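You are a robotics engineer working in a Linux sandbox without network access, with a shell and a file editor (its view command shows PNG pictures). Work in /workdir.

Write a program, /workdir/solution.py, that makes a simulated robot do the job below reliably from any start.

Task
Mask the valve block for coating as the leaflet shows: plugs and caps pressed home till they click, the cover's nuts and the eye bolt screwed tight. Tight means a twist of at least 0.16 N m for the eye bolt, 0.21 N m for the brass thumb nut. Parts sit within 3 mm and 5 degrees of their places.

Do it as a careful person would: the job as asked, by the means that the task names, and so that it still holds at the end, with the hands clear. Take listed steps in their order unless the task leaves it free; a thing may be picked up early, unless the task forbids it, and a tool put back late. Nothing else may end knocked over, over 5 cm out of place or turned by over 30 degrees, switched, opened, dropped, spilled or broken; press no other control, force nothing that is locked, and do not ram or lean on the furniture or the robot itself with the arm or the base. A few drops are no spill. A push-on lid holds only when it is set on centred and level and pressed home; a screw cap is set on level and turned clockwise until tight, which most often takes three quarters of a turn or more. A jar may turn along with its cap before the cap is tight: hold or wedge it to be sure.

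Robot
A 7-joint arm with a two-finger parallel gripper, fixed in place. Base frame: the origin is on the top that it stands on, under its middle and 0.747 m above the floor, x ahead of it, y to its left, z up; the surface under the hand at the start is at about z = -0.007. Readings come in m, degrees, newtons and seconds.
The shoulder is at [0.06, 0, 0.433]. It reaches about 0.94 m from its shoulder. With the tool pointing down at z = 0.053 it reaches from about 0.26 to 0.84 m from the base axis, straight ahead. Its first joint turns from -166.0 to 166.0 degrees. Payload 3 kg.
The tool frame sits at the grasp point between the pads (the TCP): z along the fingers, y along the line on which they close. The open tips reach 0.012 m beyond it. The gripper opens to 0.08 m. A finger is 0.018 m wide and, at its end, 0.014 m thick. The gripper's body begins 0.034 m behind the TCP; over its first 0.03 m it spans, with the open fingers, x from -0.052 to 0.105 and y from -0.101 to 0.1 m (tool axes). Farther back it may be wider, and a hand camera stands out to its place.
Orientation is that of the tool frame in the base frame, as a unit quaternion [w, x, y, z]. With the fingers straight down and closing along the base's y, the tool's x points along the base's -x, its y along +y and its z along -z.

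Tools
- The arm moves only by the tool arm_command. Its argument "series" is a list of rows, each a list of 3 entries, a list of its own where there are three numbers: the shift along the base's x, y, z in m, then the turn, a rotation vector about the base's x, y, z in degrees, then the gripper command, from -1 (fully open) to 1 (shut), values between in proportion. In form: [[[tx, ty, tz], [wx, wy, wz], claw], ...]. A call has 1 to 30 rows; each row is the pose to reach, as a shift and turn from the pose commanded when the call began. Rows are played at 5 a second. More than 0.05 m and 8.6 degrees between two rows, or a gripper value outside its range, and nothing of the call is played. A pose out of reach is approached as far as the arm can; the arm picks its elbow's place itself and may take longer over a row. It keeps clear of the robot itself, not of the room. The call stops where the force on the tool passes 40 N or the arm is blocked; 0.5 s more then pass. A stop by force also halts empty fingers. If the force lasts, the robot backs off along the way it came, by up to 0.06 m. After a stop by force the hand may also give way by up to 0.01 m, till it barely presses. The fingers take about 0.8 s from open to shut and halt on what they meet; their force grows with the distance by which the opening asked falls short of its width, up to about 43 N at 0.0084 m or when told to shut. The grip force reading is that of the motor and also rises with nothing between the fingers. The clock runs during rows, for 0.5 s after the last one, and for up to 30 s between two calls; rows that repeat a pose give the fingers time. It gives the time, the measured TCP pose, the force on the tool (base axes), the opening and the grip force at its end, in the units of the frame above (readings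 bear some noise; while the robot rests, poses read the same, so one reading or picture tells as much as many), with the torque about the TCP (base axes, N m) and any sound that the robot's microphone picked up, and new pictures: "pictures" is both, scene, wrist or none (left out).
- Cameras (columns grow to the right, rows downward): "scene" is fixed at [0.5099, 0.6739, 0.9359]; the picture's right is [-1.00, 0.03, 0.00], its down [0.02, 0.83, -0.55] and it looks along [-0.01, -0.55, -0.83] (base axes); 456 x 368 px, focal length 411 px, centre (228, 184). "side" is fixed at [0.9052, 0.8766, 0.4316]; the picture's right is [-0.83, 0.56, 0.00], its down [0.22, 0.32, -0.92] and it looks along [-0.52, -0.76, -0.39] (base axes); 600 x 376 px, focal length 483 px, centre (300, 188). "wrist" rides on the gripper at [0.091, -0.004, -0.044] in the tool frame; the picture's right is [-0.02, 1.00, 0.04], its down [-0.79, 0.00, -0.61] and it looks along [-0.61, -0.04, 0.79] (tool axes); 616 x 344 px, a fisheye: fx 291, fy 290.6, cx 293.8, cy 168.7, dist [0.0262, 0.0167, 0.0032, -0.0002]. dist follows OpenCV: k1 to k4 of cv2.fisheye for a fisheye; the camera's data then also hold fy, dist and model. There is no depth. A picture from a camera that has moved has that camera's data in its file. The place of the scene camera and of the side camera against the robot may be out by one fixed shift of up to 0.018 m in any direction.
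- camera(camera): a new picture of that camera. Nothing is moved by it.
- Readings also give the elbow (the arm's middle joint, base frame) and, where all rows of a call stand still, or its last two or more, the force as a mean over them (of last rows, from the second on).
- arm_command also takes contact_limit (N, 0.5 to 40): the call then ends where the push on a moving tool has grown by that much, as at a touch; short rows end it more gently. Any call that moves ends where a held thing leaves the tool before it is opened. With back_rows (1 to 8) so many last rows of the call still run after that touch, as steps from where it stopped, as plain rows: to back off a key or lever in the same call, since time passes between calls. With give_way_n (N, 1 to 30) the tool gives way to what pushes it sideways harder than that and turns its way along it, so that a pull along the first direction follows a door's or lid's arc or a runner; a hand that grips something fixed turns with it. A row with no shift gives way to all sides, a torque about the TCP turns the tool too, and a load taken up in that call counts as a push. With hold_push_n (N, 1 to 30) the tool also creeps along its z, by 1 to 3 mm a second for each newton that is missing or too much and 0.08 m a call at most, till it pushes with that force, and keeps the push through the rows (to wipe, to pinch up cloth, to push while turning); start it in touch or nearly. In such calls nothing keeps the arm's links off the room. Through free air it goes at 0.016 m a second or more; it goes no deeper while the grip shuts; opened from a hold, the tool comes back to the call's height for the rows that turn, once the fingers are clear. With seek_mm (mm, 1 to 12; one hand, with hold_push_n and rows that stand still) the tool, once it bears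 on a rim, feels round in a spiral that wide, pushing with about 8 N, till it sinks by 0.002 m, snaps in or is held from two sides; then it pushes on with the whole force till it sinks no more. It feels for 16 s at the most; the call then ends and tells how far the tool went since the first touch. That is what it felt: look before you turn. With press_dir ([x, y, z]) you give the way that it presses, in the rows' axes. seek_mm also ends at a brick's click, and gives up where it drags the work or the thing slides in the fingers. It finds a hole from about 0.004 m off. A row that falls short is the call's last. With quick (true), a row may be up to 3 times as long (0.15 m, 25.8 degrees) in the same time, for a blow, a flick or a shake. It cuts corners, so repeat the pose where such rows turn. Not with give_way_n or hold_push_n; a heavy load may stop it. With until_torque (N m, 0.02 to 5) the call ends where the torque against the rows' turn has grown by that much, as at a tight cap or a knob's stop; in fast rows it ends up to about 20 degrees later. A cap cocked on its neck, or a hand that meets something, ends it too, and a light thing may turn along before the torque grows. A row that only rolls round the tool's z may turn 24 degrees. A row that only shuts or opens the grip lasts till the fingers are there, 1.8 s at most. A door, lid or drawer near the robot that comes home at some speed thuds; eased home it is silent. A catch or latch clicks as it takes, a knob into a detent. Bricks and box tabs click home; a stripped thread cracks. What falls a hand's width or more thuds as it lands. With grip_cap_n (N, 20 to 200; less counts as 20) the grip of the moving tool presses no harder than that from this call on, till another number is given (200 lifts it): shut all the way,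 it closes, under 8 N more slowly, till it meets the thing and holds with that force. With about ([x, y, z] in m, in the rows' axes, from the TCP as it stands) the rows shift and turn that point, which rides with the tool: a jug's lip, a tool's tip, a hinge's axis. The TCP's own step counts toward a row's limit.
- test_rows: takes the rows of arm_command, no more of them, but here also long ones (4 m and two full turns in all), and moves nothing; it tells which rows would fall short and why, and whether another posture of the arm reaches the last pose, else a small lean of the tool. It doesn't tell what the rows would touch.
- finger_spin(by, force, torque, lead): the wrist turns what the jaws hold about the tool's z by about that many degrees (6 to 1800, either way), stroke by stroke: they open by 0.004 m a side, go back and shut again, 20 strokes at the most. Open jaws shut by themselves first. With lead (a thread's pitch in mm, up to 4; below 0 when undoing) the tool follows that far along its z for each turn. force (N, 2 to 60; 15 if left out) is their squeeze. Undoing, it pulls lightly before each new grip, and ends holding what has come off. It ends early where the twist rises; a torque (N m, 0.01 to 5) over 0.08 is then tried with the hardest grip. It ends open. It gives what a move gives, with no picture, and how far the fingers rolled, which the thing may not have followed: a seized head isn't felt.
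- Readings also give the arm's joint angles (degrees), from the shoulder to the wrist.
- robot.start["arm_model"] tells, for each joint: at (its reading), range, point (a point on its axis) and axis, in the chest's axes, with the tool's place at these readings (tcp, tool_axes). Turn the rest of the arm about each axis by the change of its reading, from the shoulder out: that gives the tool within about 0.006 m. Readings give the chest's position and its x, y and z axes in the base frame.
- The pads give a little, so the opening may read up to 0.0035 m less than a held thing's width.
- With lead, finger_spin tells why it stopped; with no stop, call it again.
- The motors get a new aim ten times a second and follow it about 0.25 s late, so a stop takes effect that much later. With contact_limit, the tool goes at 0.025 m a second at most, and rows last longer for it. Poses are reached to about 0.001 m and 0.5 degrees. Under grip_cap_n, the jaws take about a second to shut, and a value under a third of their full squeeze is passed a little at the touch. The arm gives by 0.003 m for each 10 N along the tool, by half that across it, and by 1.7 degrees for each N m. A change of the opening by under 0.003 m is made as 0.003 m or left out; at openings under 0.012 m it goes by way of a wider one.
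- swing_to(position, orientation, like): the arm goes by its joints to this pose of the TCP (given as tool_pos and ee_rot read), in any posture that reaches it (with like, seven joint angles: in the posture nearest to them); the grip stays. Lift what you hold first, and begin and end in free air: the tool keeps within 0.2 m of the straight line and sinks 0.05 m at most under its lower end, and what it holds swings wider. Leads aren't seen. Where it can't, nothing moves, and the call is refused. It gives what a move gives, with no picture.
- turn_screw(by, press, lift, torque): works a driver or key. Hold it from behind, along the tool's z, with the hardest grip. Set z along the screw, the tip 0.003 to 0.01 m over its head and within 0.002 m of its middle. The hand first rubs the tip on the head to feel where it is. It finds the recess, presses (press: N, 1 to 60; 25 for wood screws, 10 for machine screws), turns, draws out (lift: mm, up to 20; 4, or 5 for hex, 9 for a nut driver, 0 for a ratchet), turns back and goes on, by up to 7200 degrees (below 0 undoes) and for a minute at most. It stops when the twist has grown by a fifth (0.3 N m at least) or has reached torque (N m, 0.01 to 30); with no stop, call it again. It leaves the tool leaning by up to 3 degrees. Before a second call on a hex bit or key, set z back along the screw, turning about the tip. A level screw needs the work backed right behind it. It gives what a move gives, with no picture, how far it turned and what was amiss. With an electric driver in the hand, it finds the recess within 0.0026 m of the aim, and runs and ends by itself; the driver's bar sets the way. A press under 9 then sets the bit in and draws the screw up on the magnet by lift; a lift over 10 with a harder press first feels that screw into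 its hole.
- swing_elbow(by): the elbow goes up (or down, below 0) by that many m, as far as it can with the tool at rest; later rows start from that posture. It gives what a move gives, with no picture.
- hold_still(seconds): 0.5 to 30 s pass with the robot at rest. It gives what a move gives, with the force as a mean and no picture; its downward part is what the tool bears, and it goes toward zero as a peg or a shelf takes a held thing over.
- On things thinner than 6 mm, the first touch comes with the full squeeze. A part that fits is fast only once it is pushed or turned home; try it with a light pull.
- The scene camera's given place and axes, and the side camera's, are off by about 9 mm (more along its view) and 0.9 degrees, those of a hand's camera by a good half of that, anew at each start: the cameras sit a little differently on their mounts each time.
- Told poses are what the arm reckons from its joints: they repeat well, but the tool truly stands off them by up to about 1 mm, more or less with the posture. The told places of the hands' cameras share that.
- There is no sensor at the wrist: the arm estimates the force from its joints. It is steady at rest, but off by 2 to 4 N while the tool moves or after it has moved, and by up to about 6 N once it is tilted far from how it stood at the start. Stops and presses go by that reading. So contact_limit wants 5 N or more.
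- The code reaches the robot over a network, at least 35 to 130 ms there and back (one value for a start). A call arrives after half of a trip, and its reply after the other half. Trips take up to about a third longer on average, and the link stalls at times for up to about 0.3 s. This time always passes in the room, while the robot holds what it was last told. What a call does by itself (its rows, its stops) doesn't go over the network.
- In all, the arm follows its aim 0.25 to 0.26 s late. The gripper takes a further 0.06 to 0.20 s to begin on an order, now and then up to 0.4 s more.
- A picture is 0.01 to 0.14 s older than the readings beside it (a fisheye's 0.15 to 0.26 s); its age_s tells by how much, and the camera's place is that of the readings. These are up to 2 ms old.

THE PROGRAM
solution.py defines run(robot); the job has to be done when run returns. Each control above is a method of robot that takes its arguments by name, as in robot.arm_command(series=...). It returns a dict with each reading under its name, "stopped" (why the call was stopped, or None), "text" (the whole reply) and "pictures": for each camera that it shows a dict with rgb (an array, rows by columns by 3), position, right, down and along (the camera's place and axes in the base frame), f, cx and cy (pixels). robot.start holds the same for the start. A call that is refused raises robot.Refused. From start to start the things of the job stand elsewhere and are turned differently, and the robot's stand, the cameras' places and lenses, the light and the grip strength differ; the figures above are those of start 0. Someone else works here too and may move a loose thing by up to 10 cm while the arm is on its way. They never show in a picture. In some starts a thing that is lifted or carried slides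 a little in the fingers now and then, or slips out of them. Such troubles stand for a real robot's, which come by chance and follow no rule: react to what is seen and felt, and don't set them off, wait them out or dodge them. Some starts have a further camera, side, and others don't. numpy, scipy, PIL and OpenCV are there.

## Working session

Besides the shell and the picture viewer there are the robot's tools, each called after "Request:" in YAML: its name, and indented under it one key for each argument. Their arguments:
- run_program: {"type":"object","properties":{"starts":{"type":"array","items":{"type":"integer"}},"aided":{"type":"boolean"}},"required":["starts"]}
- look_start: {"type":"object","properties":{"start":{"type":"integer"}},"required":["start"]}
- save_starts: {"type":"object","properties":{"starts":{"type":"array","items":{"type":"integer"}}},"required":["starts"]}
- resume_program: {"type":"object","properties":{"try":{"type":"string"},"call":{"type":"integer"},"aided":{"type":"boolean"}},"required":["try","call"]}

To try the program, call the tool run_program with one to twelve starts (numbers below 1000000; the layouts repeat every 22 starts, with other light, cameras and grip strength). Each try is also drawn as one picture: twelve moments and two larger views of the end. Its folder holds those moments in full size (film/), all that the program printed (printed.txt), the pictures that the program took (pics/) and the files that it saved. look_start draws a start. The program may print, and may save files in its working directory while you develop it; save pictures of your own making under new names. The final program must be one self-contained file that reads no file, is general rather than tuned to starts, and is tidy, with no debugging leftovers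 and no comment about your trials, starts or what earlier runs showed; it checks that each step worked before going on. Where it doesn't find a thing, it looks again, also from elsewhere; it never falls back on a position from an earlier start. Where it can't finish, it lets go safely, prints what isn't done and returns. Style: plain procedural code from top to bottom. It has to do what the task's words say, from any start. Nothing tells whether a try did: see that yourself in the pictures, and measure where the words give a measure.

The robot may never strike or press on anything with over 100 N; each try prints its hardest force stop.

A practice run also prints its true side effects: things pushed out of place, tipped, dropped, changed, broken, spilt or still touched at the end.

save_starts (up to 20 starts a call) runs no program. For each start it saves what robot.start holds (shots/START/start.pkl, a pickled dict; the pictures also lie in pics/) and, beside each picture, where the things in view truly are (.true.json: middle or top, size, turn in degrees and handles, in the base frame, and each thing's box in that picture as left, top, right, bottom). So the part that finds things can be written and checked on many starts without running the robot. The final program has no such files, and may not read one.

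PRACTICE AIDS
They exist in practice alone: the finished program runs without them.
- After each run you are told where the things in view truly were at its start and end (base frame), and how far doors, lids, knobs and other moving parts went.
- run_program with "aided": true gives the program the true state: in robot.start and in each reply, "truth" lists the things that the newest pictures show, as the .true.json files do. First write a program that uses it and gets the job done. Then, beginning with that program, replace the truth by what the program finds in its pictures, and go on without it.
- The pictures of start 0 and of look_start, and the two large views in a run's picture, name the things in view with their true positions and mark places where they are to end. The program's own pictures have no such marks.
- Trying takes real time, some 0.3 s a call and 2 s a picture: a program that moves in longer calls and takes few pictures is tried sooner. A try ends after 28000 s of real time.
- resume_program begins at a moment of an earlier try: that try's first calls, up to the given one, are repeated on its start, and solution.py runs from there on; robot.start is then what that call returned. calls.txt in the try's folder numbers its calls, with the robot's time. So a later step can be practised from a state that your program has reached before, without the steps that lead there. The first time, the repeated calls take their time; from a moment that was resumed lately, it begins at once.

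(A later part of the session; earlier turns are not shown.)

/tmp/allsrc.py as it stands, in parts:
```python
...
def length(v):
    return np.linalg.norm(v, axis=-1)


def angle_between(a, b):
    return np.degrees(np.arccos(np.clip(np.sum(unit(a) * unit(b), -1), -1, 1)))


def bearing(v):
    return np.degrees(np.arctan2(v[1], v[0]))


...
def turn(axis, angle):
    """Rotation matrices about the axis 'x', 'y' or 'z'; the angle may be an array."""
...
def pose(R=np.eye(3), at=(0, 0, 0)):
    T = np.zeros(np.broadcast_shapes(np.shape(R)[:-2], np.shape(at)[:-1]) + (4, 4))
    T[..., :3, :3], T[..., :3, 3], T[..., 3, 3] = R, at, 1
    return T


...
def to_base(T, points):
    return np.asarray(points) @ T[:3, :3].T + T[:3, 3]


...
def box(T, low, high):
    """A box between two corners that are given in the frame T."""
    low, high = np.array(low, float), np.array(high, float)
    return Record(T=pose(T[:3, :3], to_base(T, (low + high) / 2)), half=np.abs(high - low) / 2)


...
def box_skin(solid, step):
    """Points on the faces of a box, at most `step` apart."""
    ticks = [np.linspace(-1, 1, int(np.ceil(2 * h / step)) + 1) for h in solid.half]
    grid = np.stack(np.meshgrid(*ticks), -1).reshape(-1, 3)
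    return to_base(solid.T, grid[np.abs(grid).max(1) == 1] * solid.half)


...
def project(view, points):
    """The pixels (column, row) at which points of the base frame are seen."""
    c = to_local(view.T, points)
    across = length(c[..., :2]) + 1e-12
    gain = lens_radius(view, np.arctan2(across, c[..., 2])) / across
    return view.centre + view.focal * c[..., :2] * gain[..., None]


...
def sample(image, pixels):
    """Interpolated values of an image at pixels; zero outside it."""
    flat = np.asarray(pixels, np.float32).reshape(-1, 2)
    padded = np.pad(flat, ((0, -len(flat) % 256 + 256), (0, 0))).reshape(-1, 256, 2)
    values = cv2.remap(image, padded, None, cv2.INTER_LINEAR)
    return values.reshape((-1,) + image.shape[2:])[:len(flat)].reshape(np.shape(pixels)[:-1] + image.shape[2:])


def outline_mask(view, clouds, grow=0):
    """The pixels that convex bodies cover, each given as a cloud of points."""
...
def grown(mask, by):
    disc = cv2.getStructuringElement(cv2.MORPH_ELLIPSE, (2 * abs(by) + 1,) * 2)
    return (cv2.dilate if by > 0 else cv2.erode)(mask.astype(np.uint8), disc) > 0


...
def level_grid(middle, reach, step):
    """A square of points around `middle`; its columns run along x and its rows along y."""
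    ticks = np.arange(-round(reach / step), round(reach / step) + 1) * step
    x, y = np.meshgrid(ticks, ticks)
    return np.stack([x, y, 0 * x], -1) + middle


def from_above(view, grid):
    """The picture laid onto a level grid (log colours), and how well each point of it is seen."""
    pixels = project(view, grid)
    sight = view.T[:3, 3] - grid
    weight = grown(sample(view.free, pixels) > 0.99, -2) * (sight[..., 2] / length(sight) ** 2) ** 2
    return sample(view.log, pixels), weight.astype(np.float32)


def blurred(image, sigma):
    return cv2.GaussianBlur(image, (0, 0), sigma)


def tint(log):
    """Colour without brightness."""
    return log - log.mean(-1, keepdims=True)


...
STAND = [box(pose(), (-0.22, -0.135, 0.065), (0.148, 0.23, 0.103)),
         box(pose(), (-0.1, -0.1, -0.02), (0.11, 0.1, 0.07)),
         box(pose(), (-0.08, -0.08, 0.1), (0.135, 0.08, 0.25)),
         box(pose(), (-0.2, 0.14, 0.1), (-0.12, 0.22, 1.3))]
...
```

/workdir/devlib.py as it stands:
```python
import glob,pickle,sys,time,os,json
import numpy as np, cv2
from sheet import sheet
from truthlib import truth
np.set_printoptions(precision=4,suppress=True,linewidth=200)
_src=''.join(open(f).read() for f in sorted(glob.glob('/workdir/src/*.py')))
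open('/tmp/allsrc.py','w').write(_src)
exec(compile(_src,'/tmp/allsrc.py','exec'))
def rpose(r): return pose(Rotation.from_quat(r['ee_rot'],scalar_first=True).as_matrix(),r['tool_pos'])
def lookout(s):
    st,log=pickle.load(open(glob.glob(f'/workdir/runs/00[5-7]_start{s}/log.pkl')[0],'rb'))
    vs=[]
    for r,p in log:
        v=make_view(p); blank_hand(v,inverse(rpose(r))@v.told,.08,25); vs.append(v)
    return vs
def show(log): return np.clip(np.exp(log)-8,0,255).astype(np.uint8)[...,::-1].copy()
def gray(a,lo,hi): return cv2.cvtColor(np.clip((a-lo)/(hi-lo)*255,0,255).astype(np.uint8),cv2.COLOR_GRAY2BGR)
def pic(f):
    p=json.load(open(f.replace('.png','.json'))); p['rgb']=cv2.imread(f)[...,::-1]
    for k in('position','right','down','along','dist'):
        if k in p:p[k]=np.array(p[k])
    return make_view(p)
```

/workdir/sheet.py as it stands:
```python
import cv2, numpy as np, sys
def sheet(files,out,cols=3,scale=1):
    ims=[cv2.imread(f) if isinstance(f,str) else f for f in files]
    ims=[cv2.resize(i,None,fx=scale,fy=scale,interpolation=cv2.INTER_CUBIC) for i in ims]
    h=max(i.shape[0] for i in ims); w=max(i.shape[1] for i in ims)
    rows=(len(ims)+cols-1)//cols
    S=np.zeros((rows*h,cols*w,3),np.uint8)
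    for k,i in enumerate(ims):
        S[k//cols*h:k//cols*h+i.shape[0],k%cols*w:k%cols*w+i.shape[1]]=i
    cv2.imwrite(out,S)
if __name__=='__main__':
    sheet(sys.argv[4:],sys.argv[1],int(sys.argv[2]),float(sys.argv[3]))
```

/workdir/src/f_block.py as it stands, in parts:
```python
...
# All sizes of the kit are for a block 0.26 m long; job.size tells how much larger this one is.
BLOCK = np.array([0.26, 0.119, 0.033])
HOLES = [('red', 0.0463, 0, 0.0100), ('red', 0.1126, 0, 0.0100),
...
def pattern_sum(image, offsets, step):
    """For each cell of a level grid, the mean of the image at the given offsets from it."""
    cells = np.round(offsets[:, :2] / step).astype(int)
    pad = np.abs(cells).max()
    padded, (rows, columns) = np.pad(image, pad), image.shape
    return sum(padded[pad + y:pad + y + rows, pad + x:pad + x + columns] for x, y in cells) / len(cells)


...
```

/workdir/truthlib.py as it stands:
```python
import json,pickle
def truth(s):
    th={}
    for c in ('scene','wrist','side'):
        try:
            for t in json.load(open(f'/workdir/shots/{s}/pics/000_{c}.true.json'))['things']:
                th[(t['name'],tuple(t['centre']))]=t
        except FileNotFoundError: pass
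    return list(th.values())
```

View /workdir/v/a.png

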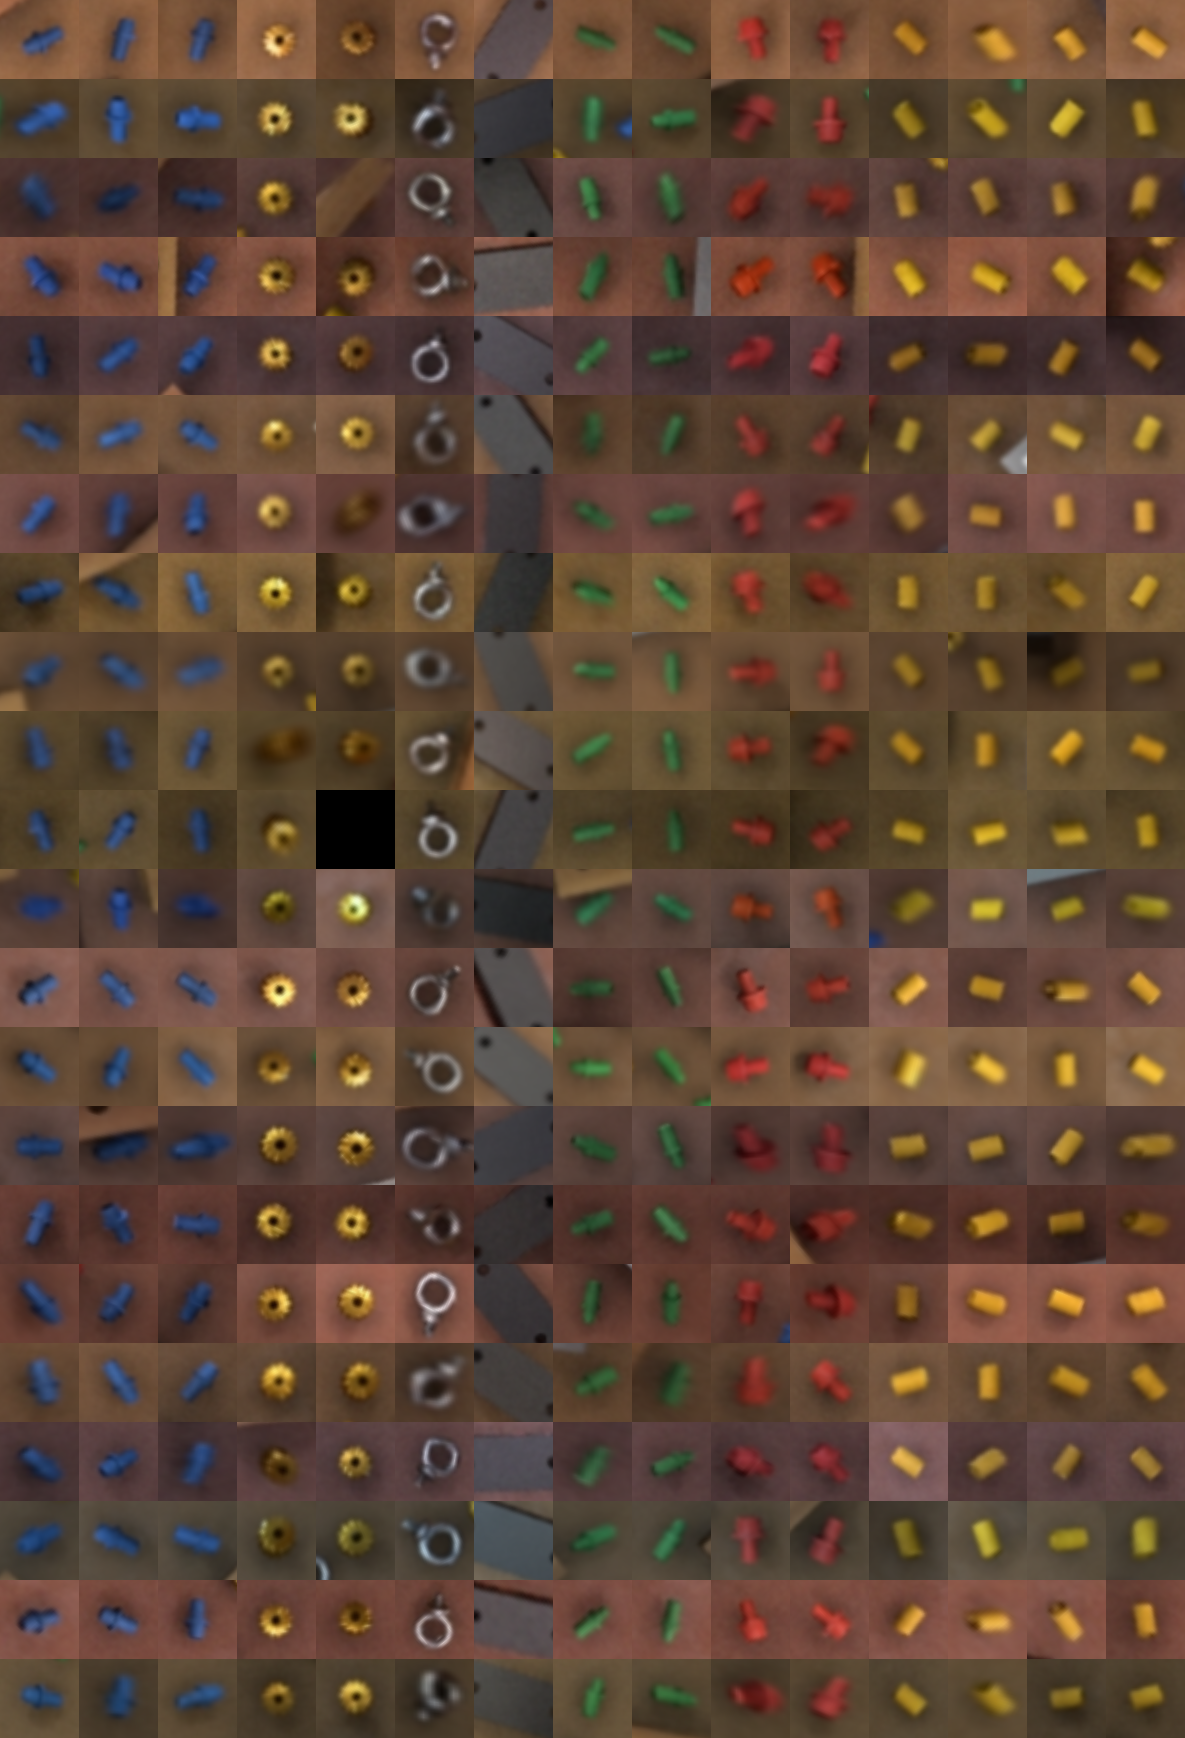

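```bash
cd /workdir && sed -i 's/BLOCK = np.array(\[0.26, 0.119, 0.033\])/BLOCK = np.array([0.26, 0.119, 0.0375])/' src/f_block.py && cat > src/g_around.py <<'E'
# ---------------------------------------------------------------- the leaflet and the parts' holder

LEAFLET = np.array([0.40, 0.31])
LEAFLET_SLOPE = 55
HOLDER = np.array([0.164, 0.091, 0.021])


def polish(score, start, steps, rounds=200):
    """The values near `start` with the highest score, and that score."""
    start, steps = np.array(start, float), np.array(steps, float)
    simplex = np.vstack([np.zeros(len(start)), np.eye(len(start))])
    fit = minimize(lambda p: -score(start + p * steps), simplex[0], method='Nelder-Mead',
                   options=dict(initial_simplex=simplex, maxfev=rounds, xatol=0.03, fatol=np.inf))
    return start + fit.x * steps, -fit.fun


def find_leaflet(job, views):
    """The leaflet as a light, sloping card on the darker bench: (score, the space that it takes)."""
    maps = [np.dstack([blurred(cv2.dilate(view.log[..., 1:].mean(-1), np.ones((3, 3))), 1.5) * view.free,
                       view.free]) for view in views]
    edge = [(x, 0, 0, -1) for x in np.linspace(-0.46, 0.46, 8)]
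    edge += [(x, y, 2 * x, 0) for x in (-0.5, 0.5) for y in (0.06, 0.17, 0.3, 0.5)]
    edge = np.array(edge)

    def contrast(x, y, yaw, size, band):
        flat = edge[:, :2] * LEAFLET * size + np.array([-band, band])[:, None, None] * edge[:, 2:]
        points = flat @ (turn('z', yaw) @ turn('x', LEAFLET_SLOPE))[:, :2].T
        points = points + np.stack([x, y, 0 * x + job.bench], -1)[..., None, None, :]
        total, count = 0, 0.5
        for view, image in zip(views, maps):
            light, free = np.moveaxis(sample(image, project(view, points)), -1, 0)
            seen = free.min(-2) > 0.99
            total = total + seen * np.tanh((light[..., 0, :] - light[..., 1, :]) / 0.7)
            count = count + seen
        sides = (total / count).reshape(np.shape(x) + (4, 4)).mean(-1)
        return (sides.mean(-1) + sides.min(-1)) / 2

    x, y, _ = level_grid(to_base(job.block, (0, 0.15, 0)), 0.4, 0.02).reshape(-1, 3).T
    yaws = bearing(job.block[:, 0]) + np.arange(-72, 73, 6)
    scores = np.array([contrast(x, y, yaw, 1.03, 0.022) for yaw in yaws])
    k, i = np.unravel_index(scores.argmax(), scores.shape)
    found = [x[i], y[i], yaws[k], 1.03]
    for band in (0.016, 0.008):
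        found, score = polish(lambda p: contrast(*p, band), found, [0.008, 0.008, 2, 0.03])
    width, height = LEAFLET * found[3]
    face = pose(turn('z', found[2]) @ turn('x', LEAFLET_SLOPE), (found[0], found[1], job.bench))
    return score, box(face, (-width / 2, 0, -0.12), (width / 2, height, 0))


def hidden_by(view, solids, grow):
    return outline_mask(view, [box_skin(solid, 0.05) for solid in solids
                               if angle_between(view.T[:3, 2], solid.T[:3, 3] - view.T[:3, 3]) < 85], grow)


def edge_slopes(view, grid, free):
    """How the picture's colour changes over a level grid: the products xx, xy, yy and a weight."""
    pixels = project(view, grid)
    log, weight = from_above(view, grid)
    log = blurred(log + 1.5 * tint(log), 0.7)
    gy, gx = np.gradient(log, axis=(0, 1))
    weight = np.sqrt(weight) * grown(sample(free, pixels) > 0.99, -2)
    return (gx * gx).mean(-1), (gx * gy).mean(-1), (gy * gy).mean(-1), weight


def find_holder(job, views):
    """The wooden holder, on any of its faces, by the four edges of its top: (score, its box)."""
    step, yaws = 0.003, np.arange(0, 180, 3)
    frees = [view.free * ~hidden_by(view, [block_body(job), job.leaflet, STAND[0]], 2) for view in views]
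    best = (0, None)
    for order in ((0, 1, 2), (0, 2, 1), (1, 2, 0)):
        long, wide, high = job.size * HOLDER[list(order)]
        grid = level_grid(np.r_[to_base(job.block, (0.12, 0, 0))[:2], job.bench + high], 0.45, step)
        slopes = [edge_slopes(view, grid, free) for view, free in zip(views, frees)]
        weights = sum(slope[3] for slope in slopes) + 0.5
        edges = {}
        for yaw in yaws:
            c, s = np.float32(turn('z', yaw)[:2, 0])
            edges[yaw] = 0.1 / weights
            for xx, xy, yy, weight in slopes:
                across = c * c * xx + 2 * c * s * xy + s * s * yy
                edges[yaw] += weight / weights * across / (across + 8 * (xx + yy - across) + 0.025 ** 2)
        along = np.linspace(-0.44, 0.44, 12)[:, None]
        for yaw in yaws:
            x, y, _ = turn('z', yaw).T
            sides = [pattern_sum(edges[yaw], end * long * x + along[::2] * wide * y, step) for end in (-0.5, 0.5)]
            sides += [pattern_sum(edges[(yaw + 90) % 180], end * wide * y + along * long * x, step)
                      for end in (-0.5, 0.5)]
            score = (sides[0] * sides[1]) ** 0.2 * (sides[2] * sides[3]) ** 0.3
            if score.max() > best[0]:
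                top = pose(turn('z', yaw), grid.reshape(-1, 3)[score.argmax()])
                best = (score.max(), box(top, (-long / 2, -wide / 2, -high), (long / 2, wide / 2, 0)))
    return best


E
cat >> src/f_block.py <<'E'
def block_body(job):
    return box(job.block, job.size * BLOCK * [-0.5, -0.5, -1], job.size * BLOCK * [0.5, 0.5, 0])


E
cat >> devlib.py <<'E'
def drawbox(im,v,b,col=(0,255,0)):
    import itertools
    C=np.array(list(itertools.product((-1,1),repeat=3)))
    for a in C:
        for c in C:
            if (a!=c).sum()==1:
                P=to_base(b.T,np.linspace(a,c,8)*b.half); cv2.polylines(im,[np.round(project(v,P)*8).astype(np.int32)],False,col,1,cv2.LINE_AA,3)
def bgr(v): return np.clip(v.rgb,0,255).astype(np.uint8)[...,::-1].copy()
E
cat > t3.py <<'E'
from devlib import *
J=pickle.load(open('blocks.pkl','rb'))
ims=[]
for s in range(22):
    vs=lookout(s); j=J[s]; j.bench=j.block[2,3]-j.size*BLOCK[2]
    for v in vs: v.T=v.told@j.camera_fix
    t=time.time(); sc,j.leaflet=find_leaflet(j,vs[:4]); t1=time.time()
    sh,j.holder=find_holder(j,vs)
    print(s,round(sc,2),j.leaflet.half,round(bearing(j.leaflet.T[:,0])),round(t1-t,1),'|',round(sh,2),j.holder.T[:3,3],round(time.time()-t1,1),[t['centre'] for t in truth(s) if 'holder' in t['name']])
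    v=vs[1]; im=bgr(v); drawbox(im,v,j.leaflet); drawbox(im,v,j.holder); ims.append(im)
pickle.dump(J,open('blocks.pkl','wb'))
sheet(ims,'v/a.png',4,.75)
E
python t3.py
```

```text
0 0.48 [0.2045 0.1585 0.06  ] -135 0.4 | 0.76 [ 0.3289 -0.0948  0.0015] 0.8 []
1 0.57 [0.1985 0.1538 0.06  ] -14 0.5 | 0.85 [0.6472 0.2206 0.0096] 0.8 [[0.649, 0.221, 0.01]]
2 0.28 [0.2265 0.1755 0.06  ] -49 0.5 | 0.51 [ 0.564  -0.4243  0.0403] 0.8 []
3 0.2 [0.2114 0.1638 0.06  ] -58 0.5 | 0.77 [ 0.3404 -0.3635  0.0003] 0.8 [[0.339, -0.364, 0.004]]
4 0.6 [0.2061 0.1598 0.06  ] -31 0.5 | 0.88 [0.5278 0.0394 0.0084] 0.8 []
5 0.58 [0.2038 0.158  0.06  ] -48 0.5 | 0.56 [ 0.5713 -0.2616  0.0382] 0.8 [[0.573, -0.262, 0.039]]
6 0.62 [0.2021 0.1566 0.06  ] -45 0.5 | 0.75 [ 0.7036 -0.2237  0.0102] 0.8 []
7 0.53 [0.218 0.169 0.06 ] -2 0.5 | 0.76 [0.6714 0.2723 0.0086] 0.8 []
8 0.43 [0.2278 0.1765 0.06  ] -12 0.5 | 0.76 [0.6488 0.1677 0.0011] 0.8 []
9 0.62 [0.2174 0.1685 0.06  ] -23 0.5 | 0.78 [0.6782 0.1073 0.0072] 0.8 []
10 0.56 [0.2009 0.1557 0.06  ] -106 0.5 | 0.82 [0.3108 0.0239 0.0013] 0.8 []
11 0.51 [0.2087 0.1617 0.06  ] -13 0.5 | 0.8 [0.697  0.1498 0.0071] 0.9 []
12 0.5 [0.2336 0.181  0.06  ] 172 0.5 | 0.87 [0.2374 0.2419 0.0098] 0.9 [[0.237, 0.241, 0.008]]
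13 0.51 [0.2274 0.1762 0.06  ] 172 0.5 | 0.83 [0.1243 0.2975 0.0061] 0.9 []
14 0.31 [0.2124 0.1646 0.06  ] -15 0.5 | 0.79 [0.753  0.1588 0.0102] 0.9 []
15 0.62 [0.2322 0.1799 0.06  ] -34 0.5 | 0.83 [ 0.6692 -0.2293  0.0034] 0.9 []
16 0.58 [0.2136 0.1655 0.06  ] 46 0.6 | 0.56 [0.4563 0.4501 0.046 ] 0.9 []
17 0.44 [0.2148 0.1664 0.06  ] 6 0.6 | 0.8 [0.7089 0.2711 0.01  ] 0.9 []
18 0.26 [0.2104 0.1631 0.06  ] -8 0.5 | 0.79 [0.6892 0.2368 0.0055] 0.9 [[0.69, 0.235, 0.004]]
19 0.22 [0.2053 0.1591 0.06  ] -51 0.5 | 0.84 [ 0.5703 -0.149   0.012 ] 0.9 []
20 0.47 [0.1994 0.1546 0.06  ] -164 0.5 | 0.75 [0.1795 0.3808 0.0394] 0.8 []
21 0.62 [0.2113 0.1638 0.06  ] -3 0.5 | 0.75 [0.7057 0.1539 0.0033] 0.8 []
```

View /workdir/v/a.png

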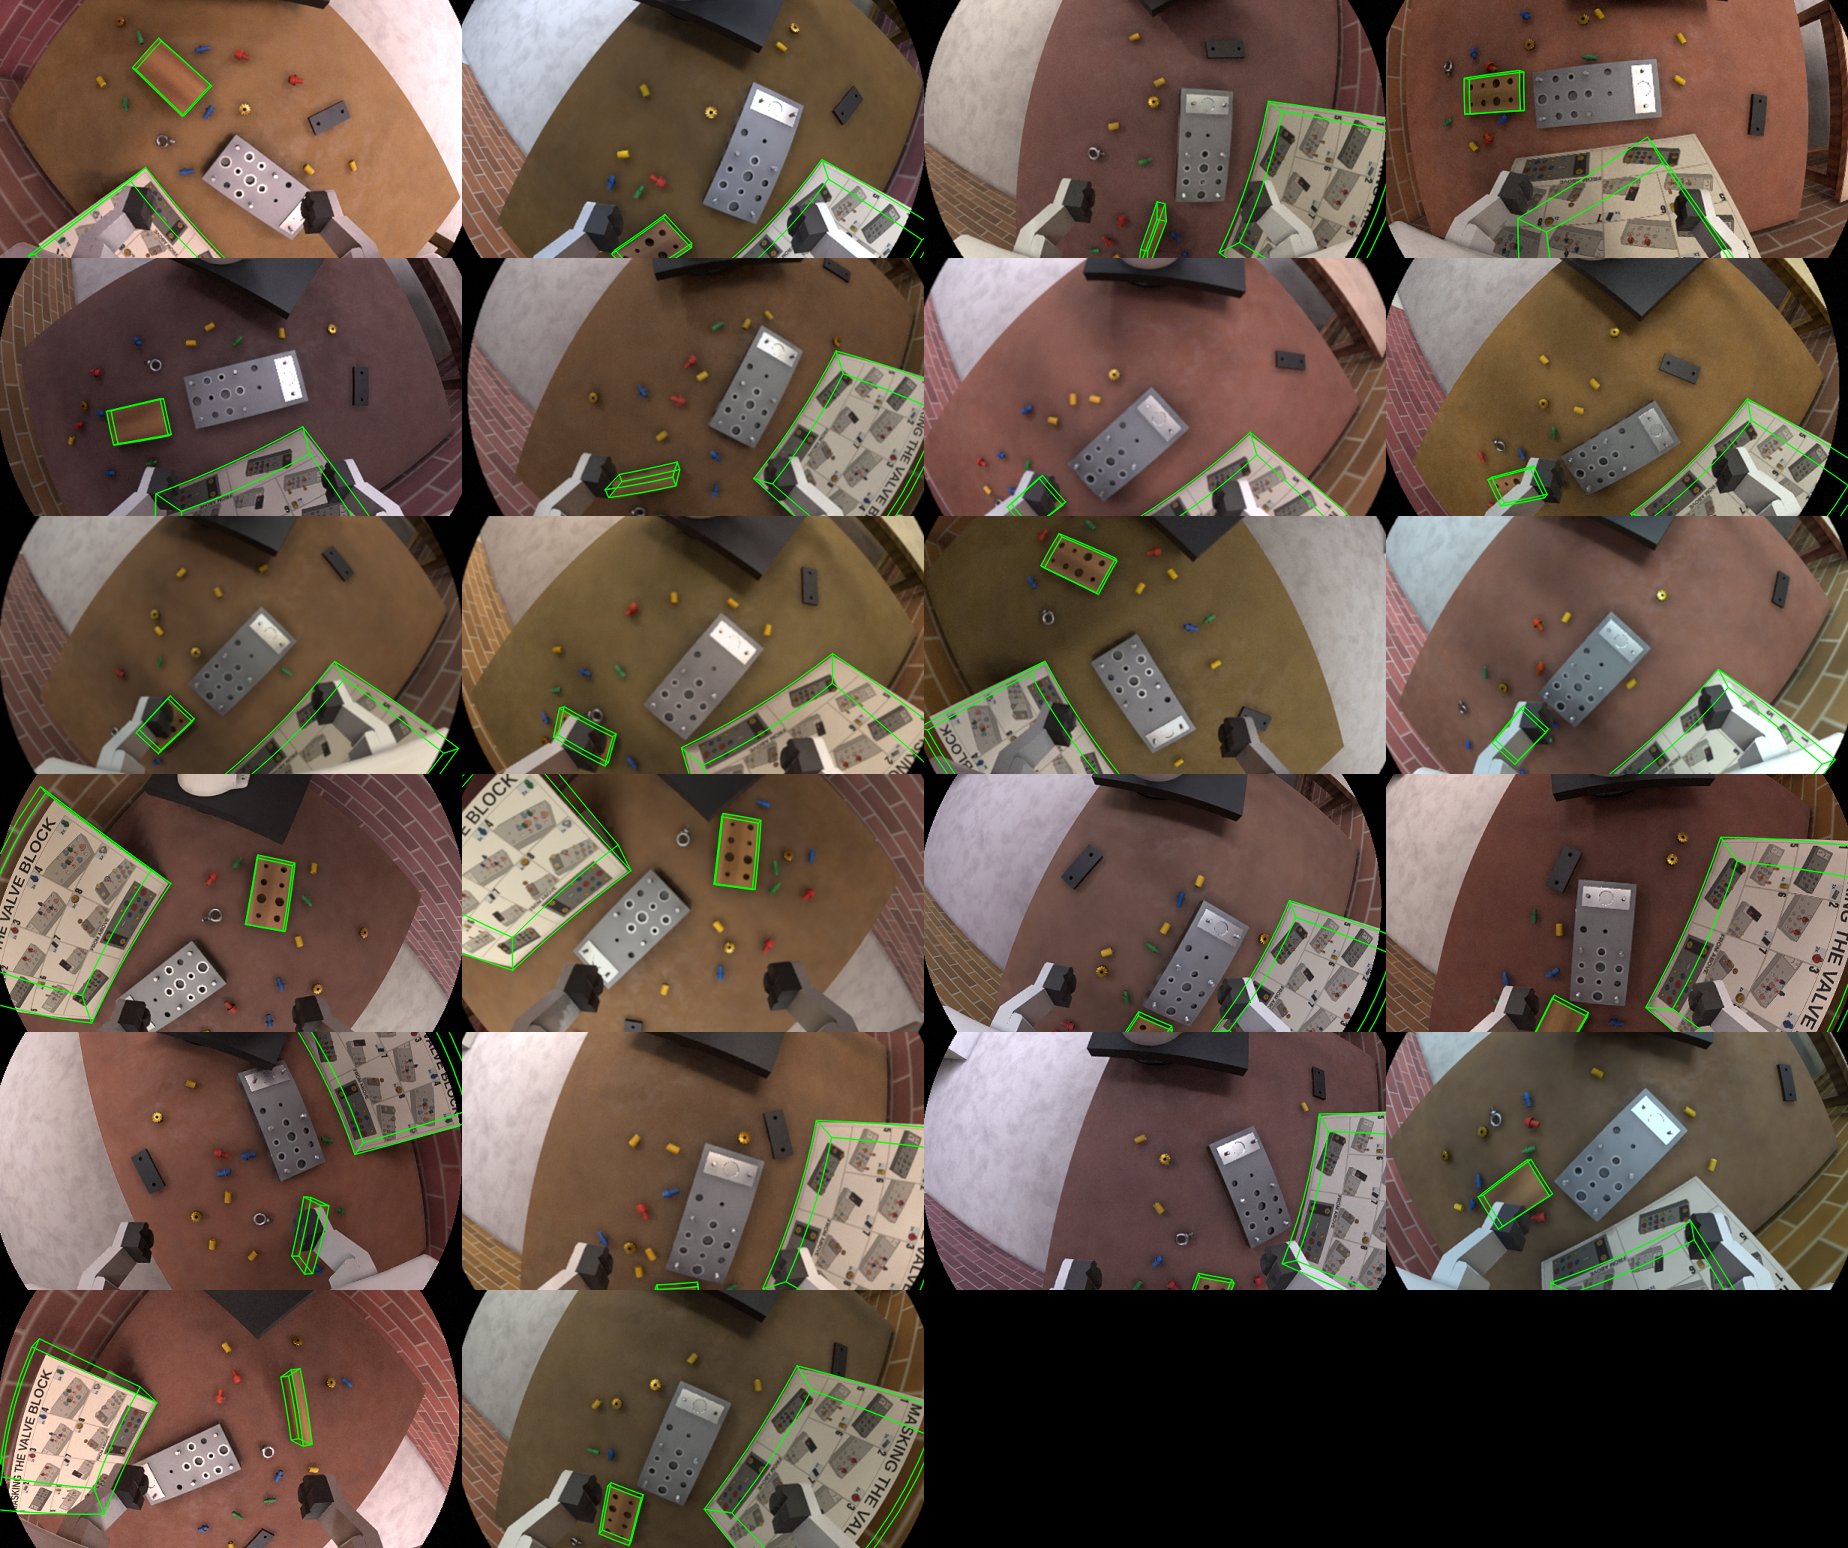

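```bash
cd /workdir && cat > t3.py <<'E'
from devlib import *
J=pickle.load(open('blocks.pkl','rb'))
ims=[]
for s in range(22):
    vs=lookout(s); j=J[s]; j.bench=j.block[2,3]-j.size*BLOCK[2]
    for v in vs: v.T=v.told@j.camera_fix
    t=time.time(); sc,j.leaflet=find_leaflet(j,vs); t1=time.time()
    print(s,round(sc,2),j.leaflet.half[0].round(3),round(bearing(j.leaflet.T[:,0])),end=' | ')
    x,y=np.meshgrid(np.linspace(-1.08,1.08,440),np.linspace(1.0,-1.05,300))
    g=to_base(j.leaflet.T,np.stack([x,y,1+0*x],-1)*j.leaflet.half)
    best=np.zeros(x.shape); im=np.zeros(x.shape+(3,))
    for v in vs:
        p=project(v,g); d=v.T[:3,3]-j.leaflet.T[:3,3]; f=sample(v.free,p)>.99; w=f*(d@j.leaflet.T[:3,2])/length(d)**3*f.mean()
        im[w>best]=sample(v.rgb,p)[w>best]; best=np.maximum(w,best)
    im=np.clip(im/np.percentile(im,90,axis=(0,1))*230,0,255)
    ims.append(im[...,::-1].astype(np.uint8))
pickle.dump(J,open('blocks.pkl','wb'))
sheet(ims,'v/a.png',4)
E
python t3.py
```

```text
0 0.64 0.204 -135 | 1 0.72 0.2 -14 | 2 0.4 0.227 -49 | 3 0.16 0.198 -55 | 4 0.62 0.206 -31 | 5 0.7 0.207 -50 | 6 0.63 0.201 -46 | 7 0.67 0.219 -3 | 8 0.49 0.227 -10 | 9 0.63 0.217 -23 | 10 0.68 0.202 -106 | 11 0.61 0.209 -12 | 12 0.59 0.229 173 | 13 0.52 0.227 172 | 14 0.53 0.215 -16 | 15 0.65 0.235 -35 | 16 0.58 0.215 45 | 17 0.59 0.217 5 | 18 0.63 0.213 -7 | 19 0.18 0.208 -48 | 20 0.57 0.199 -165 | 21 0.63 0.21 -3 | 
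```

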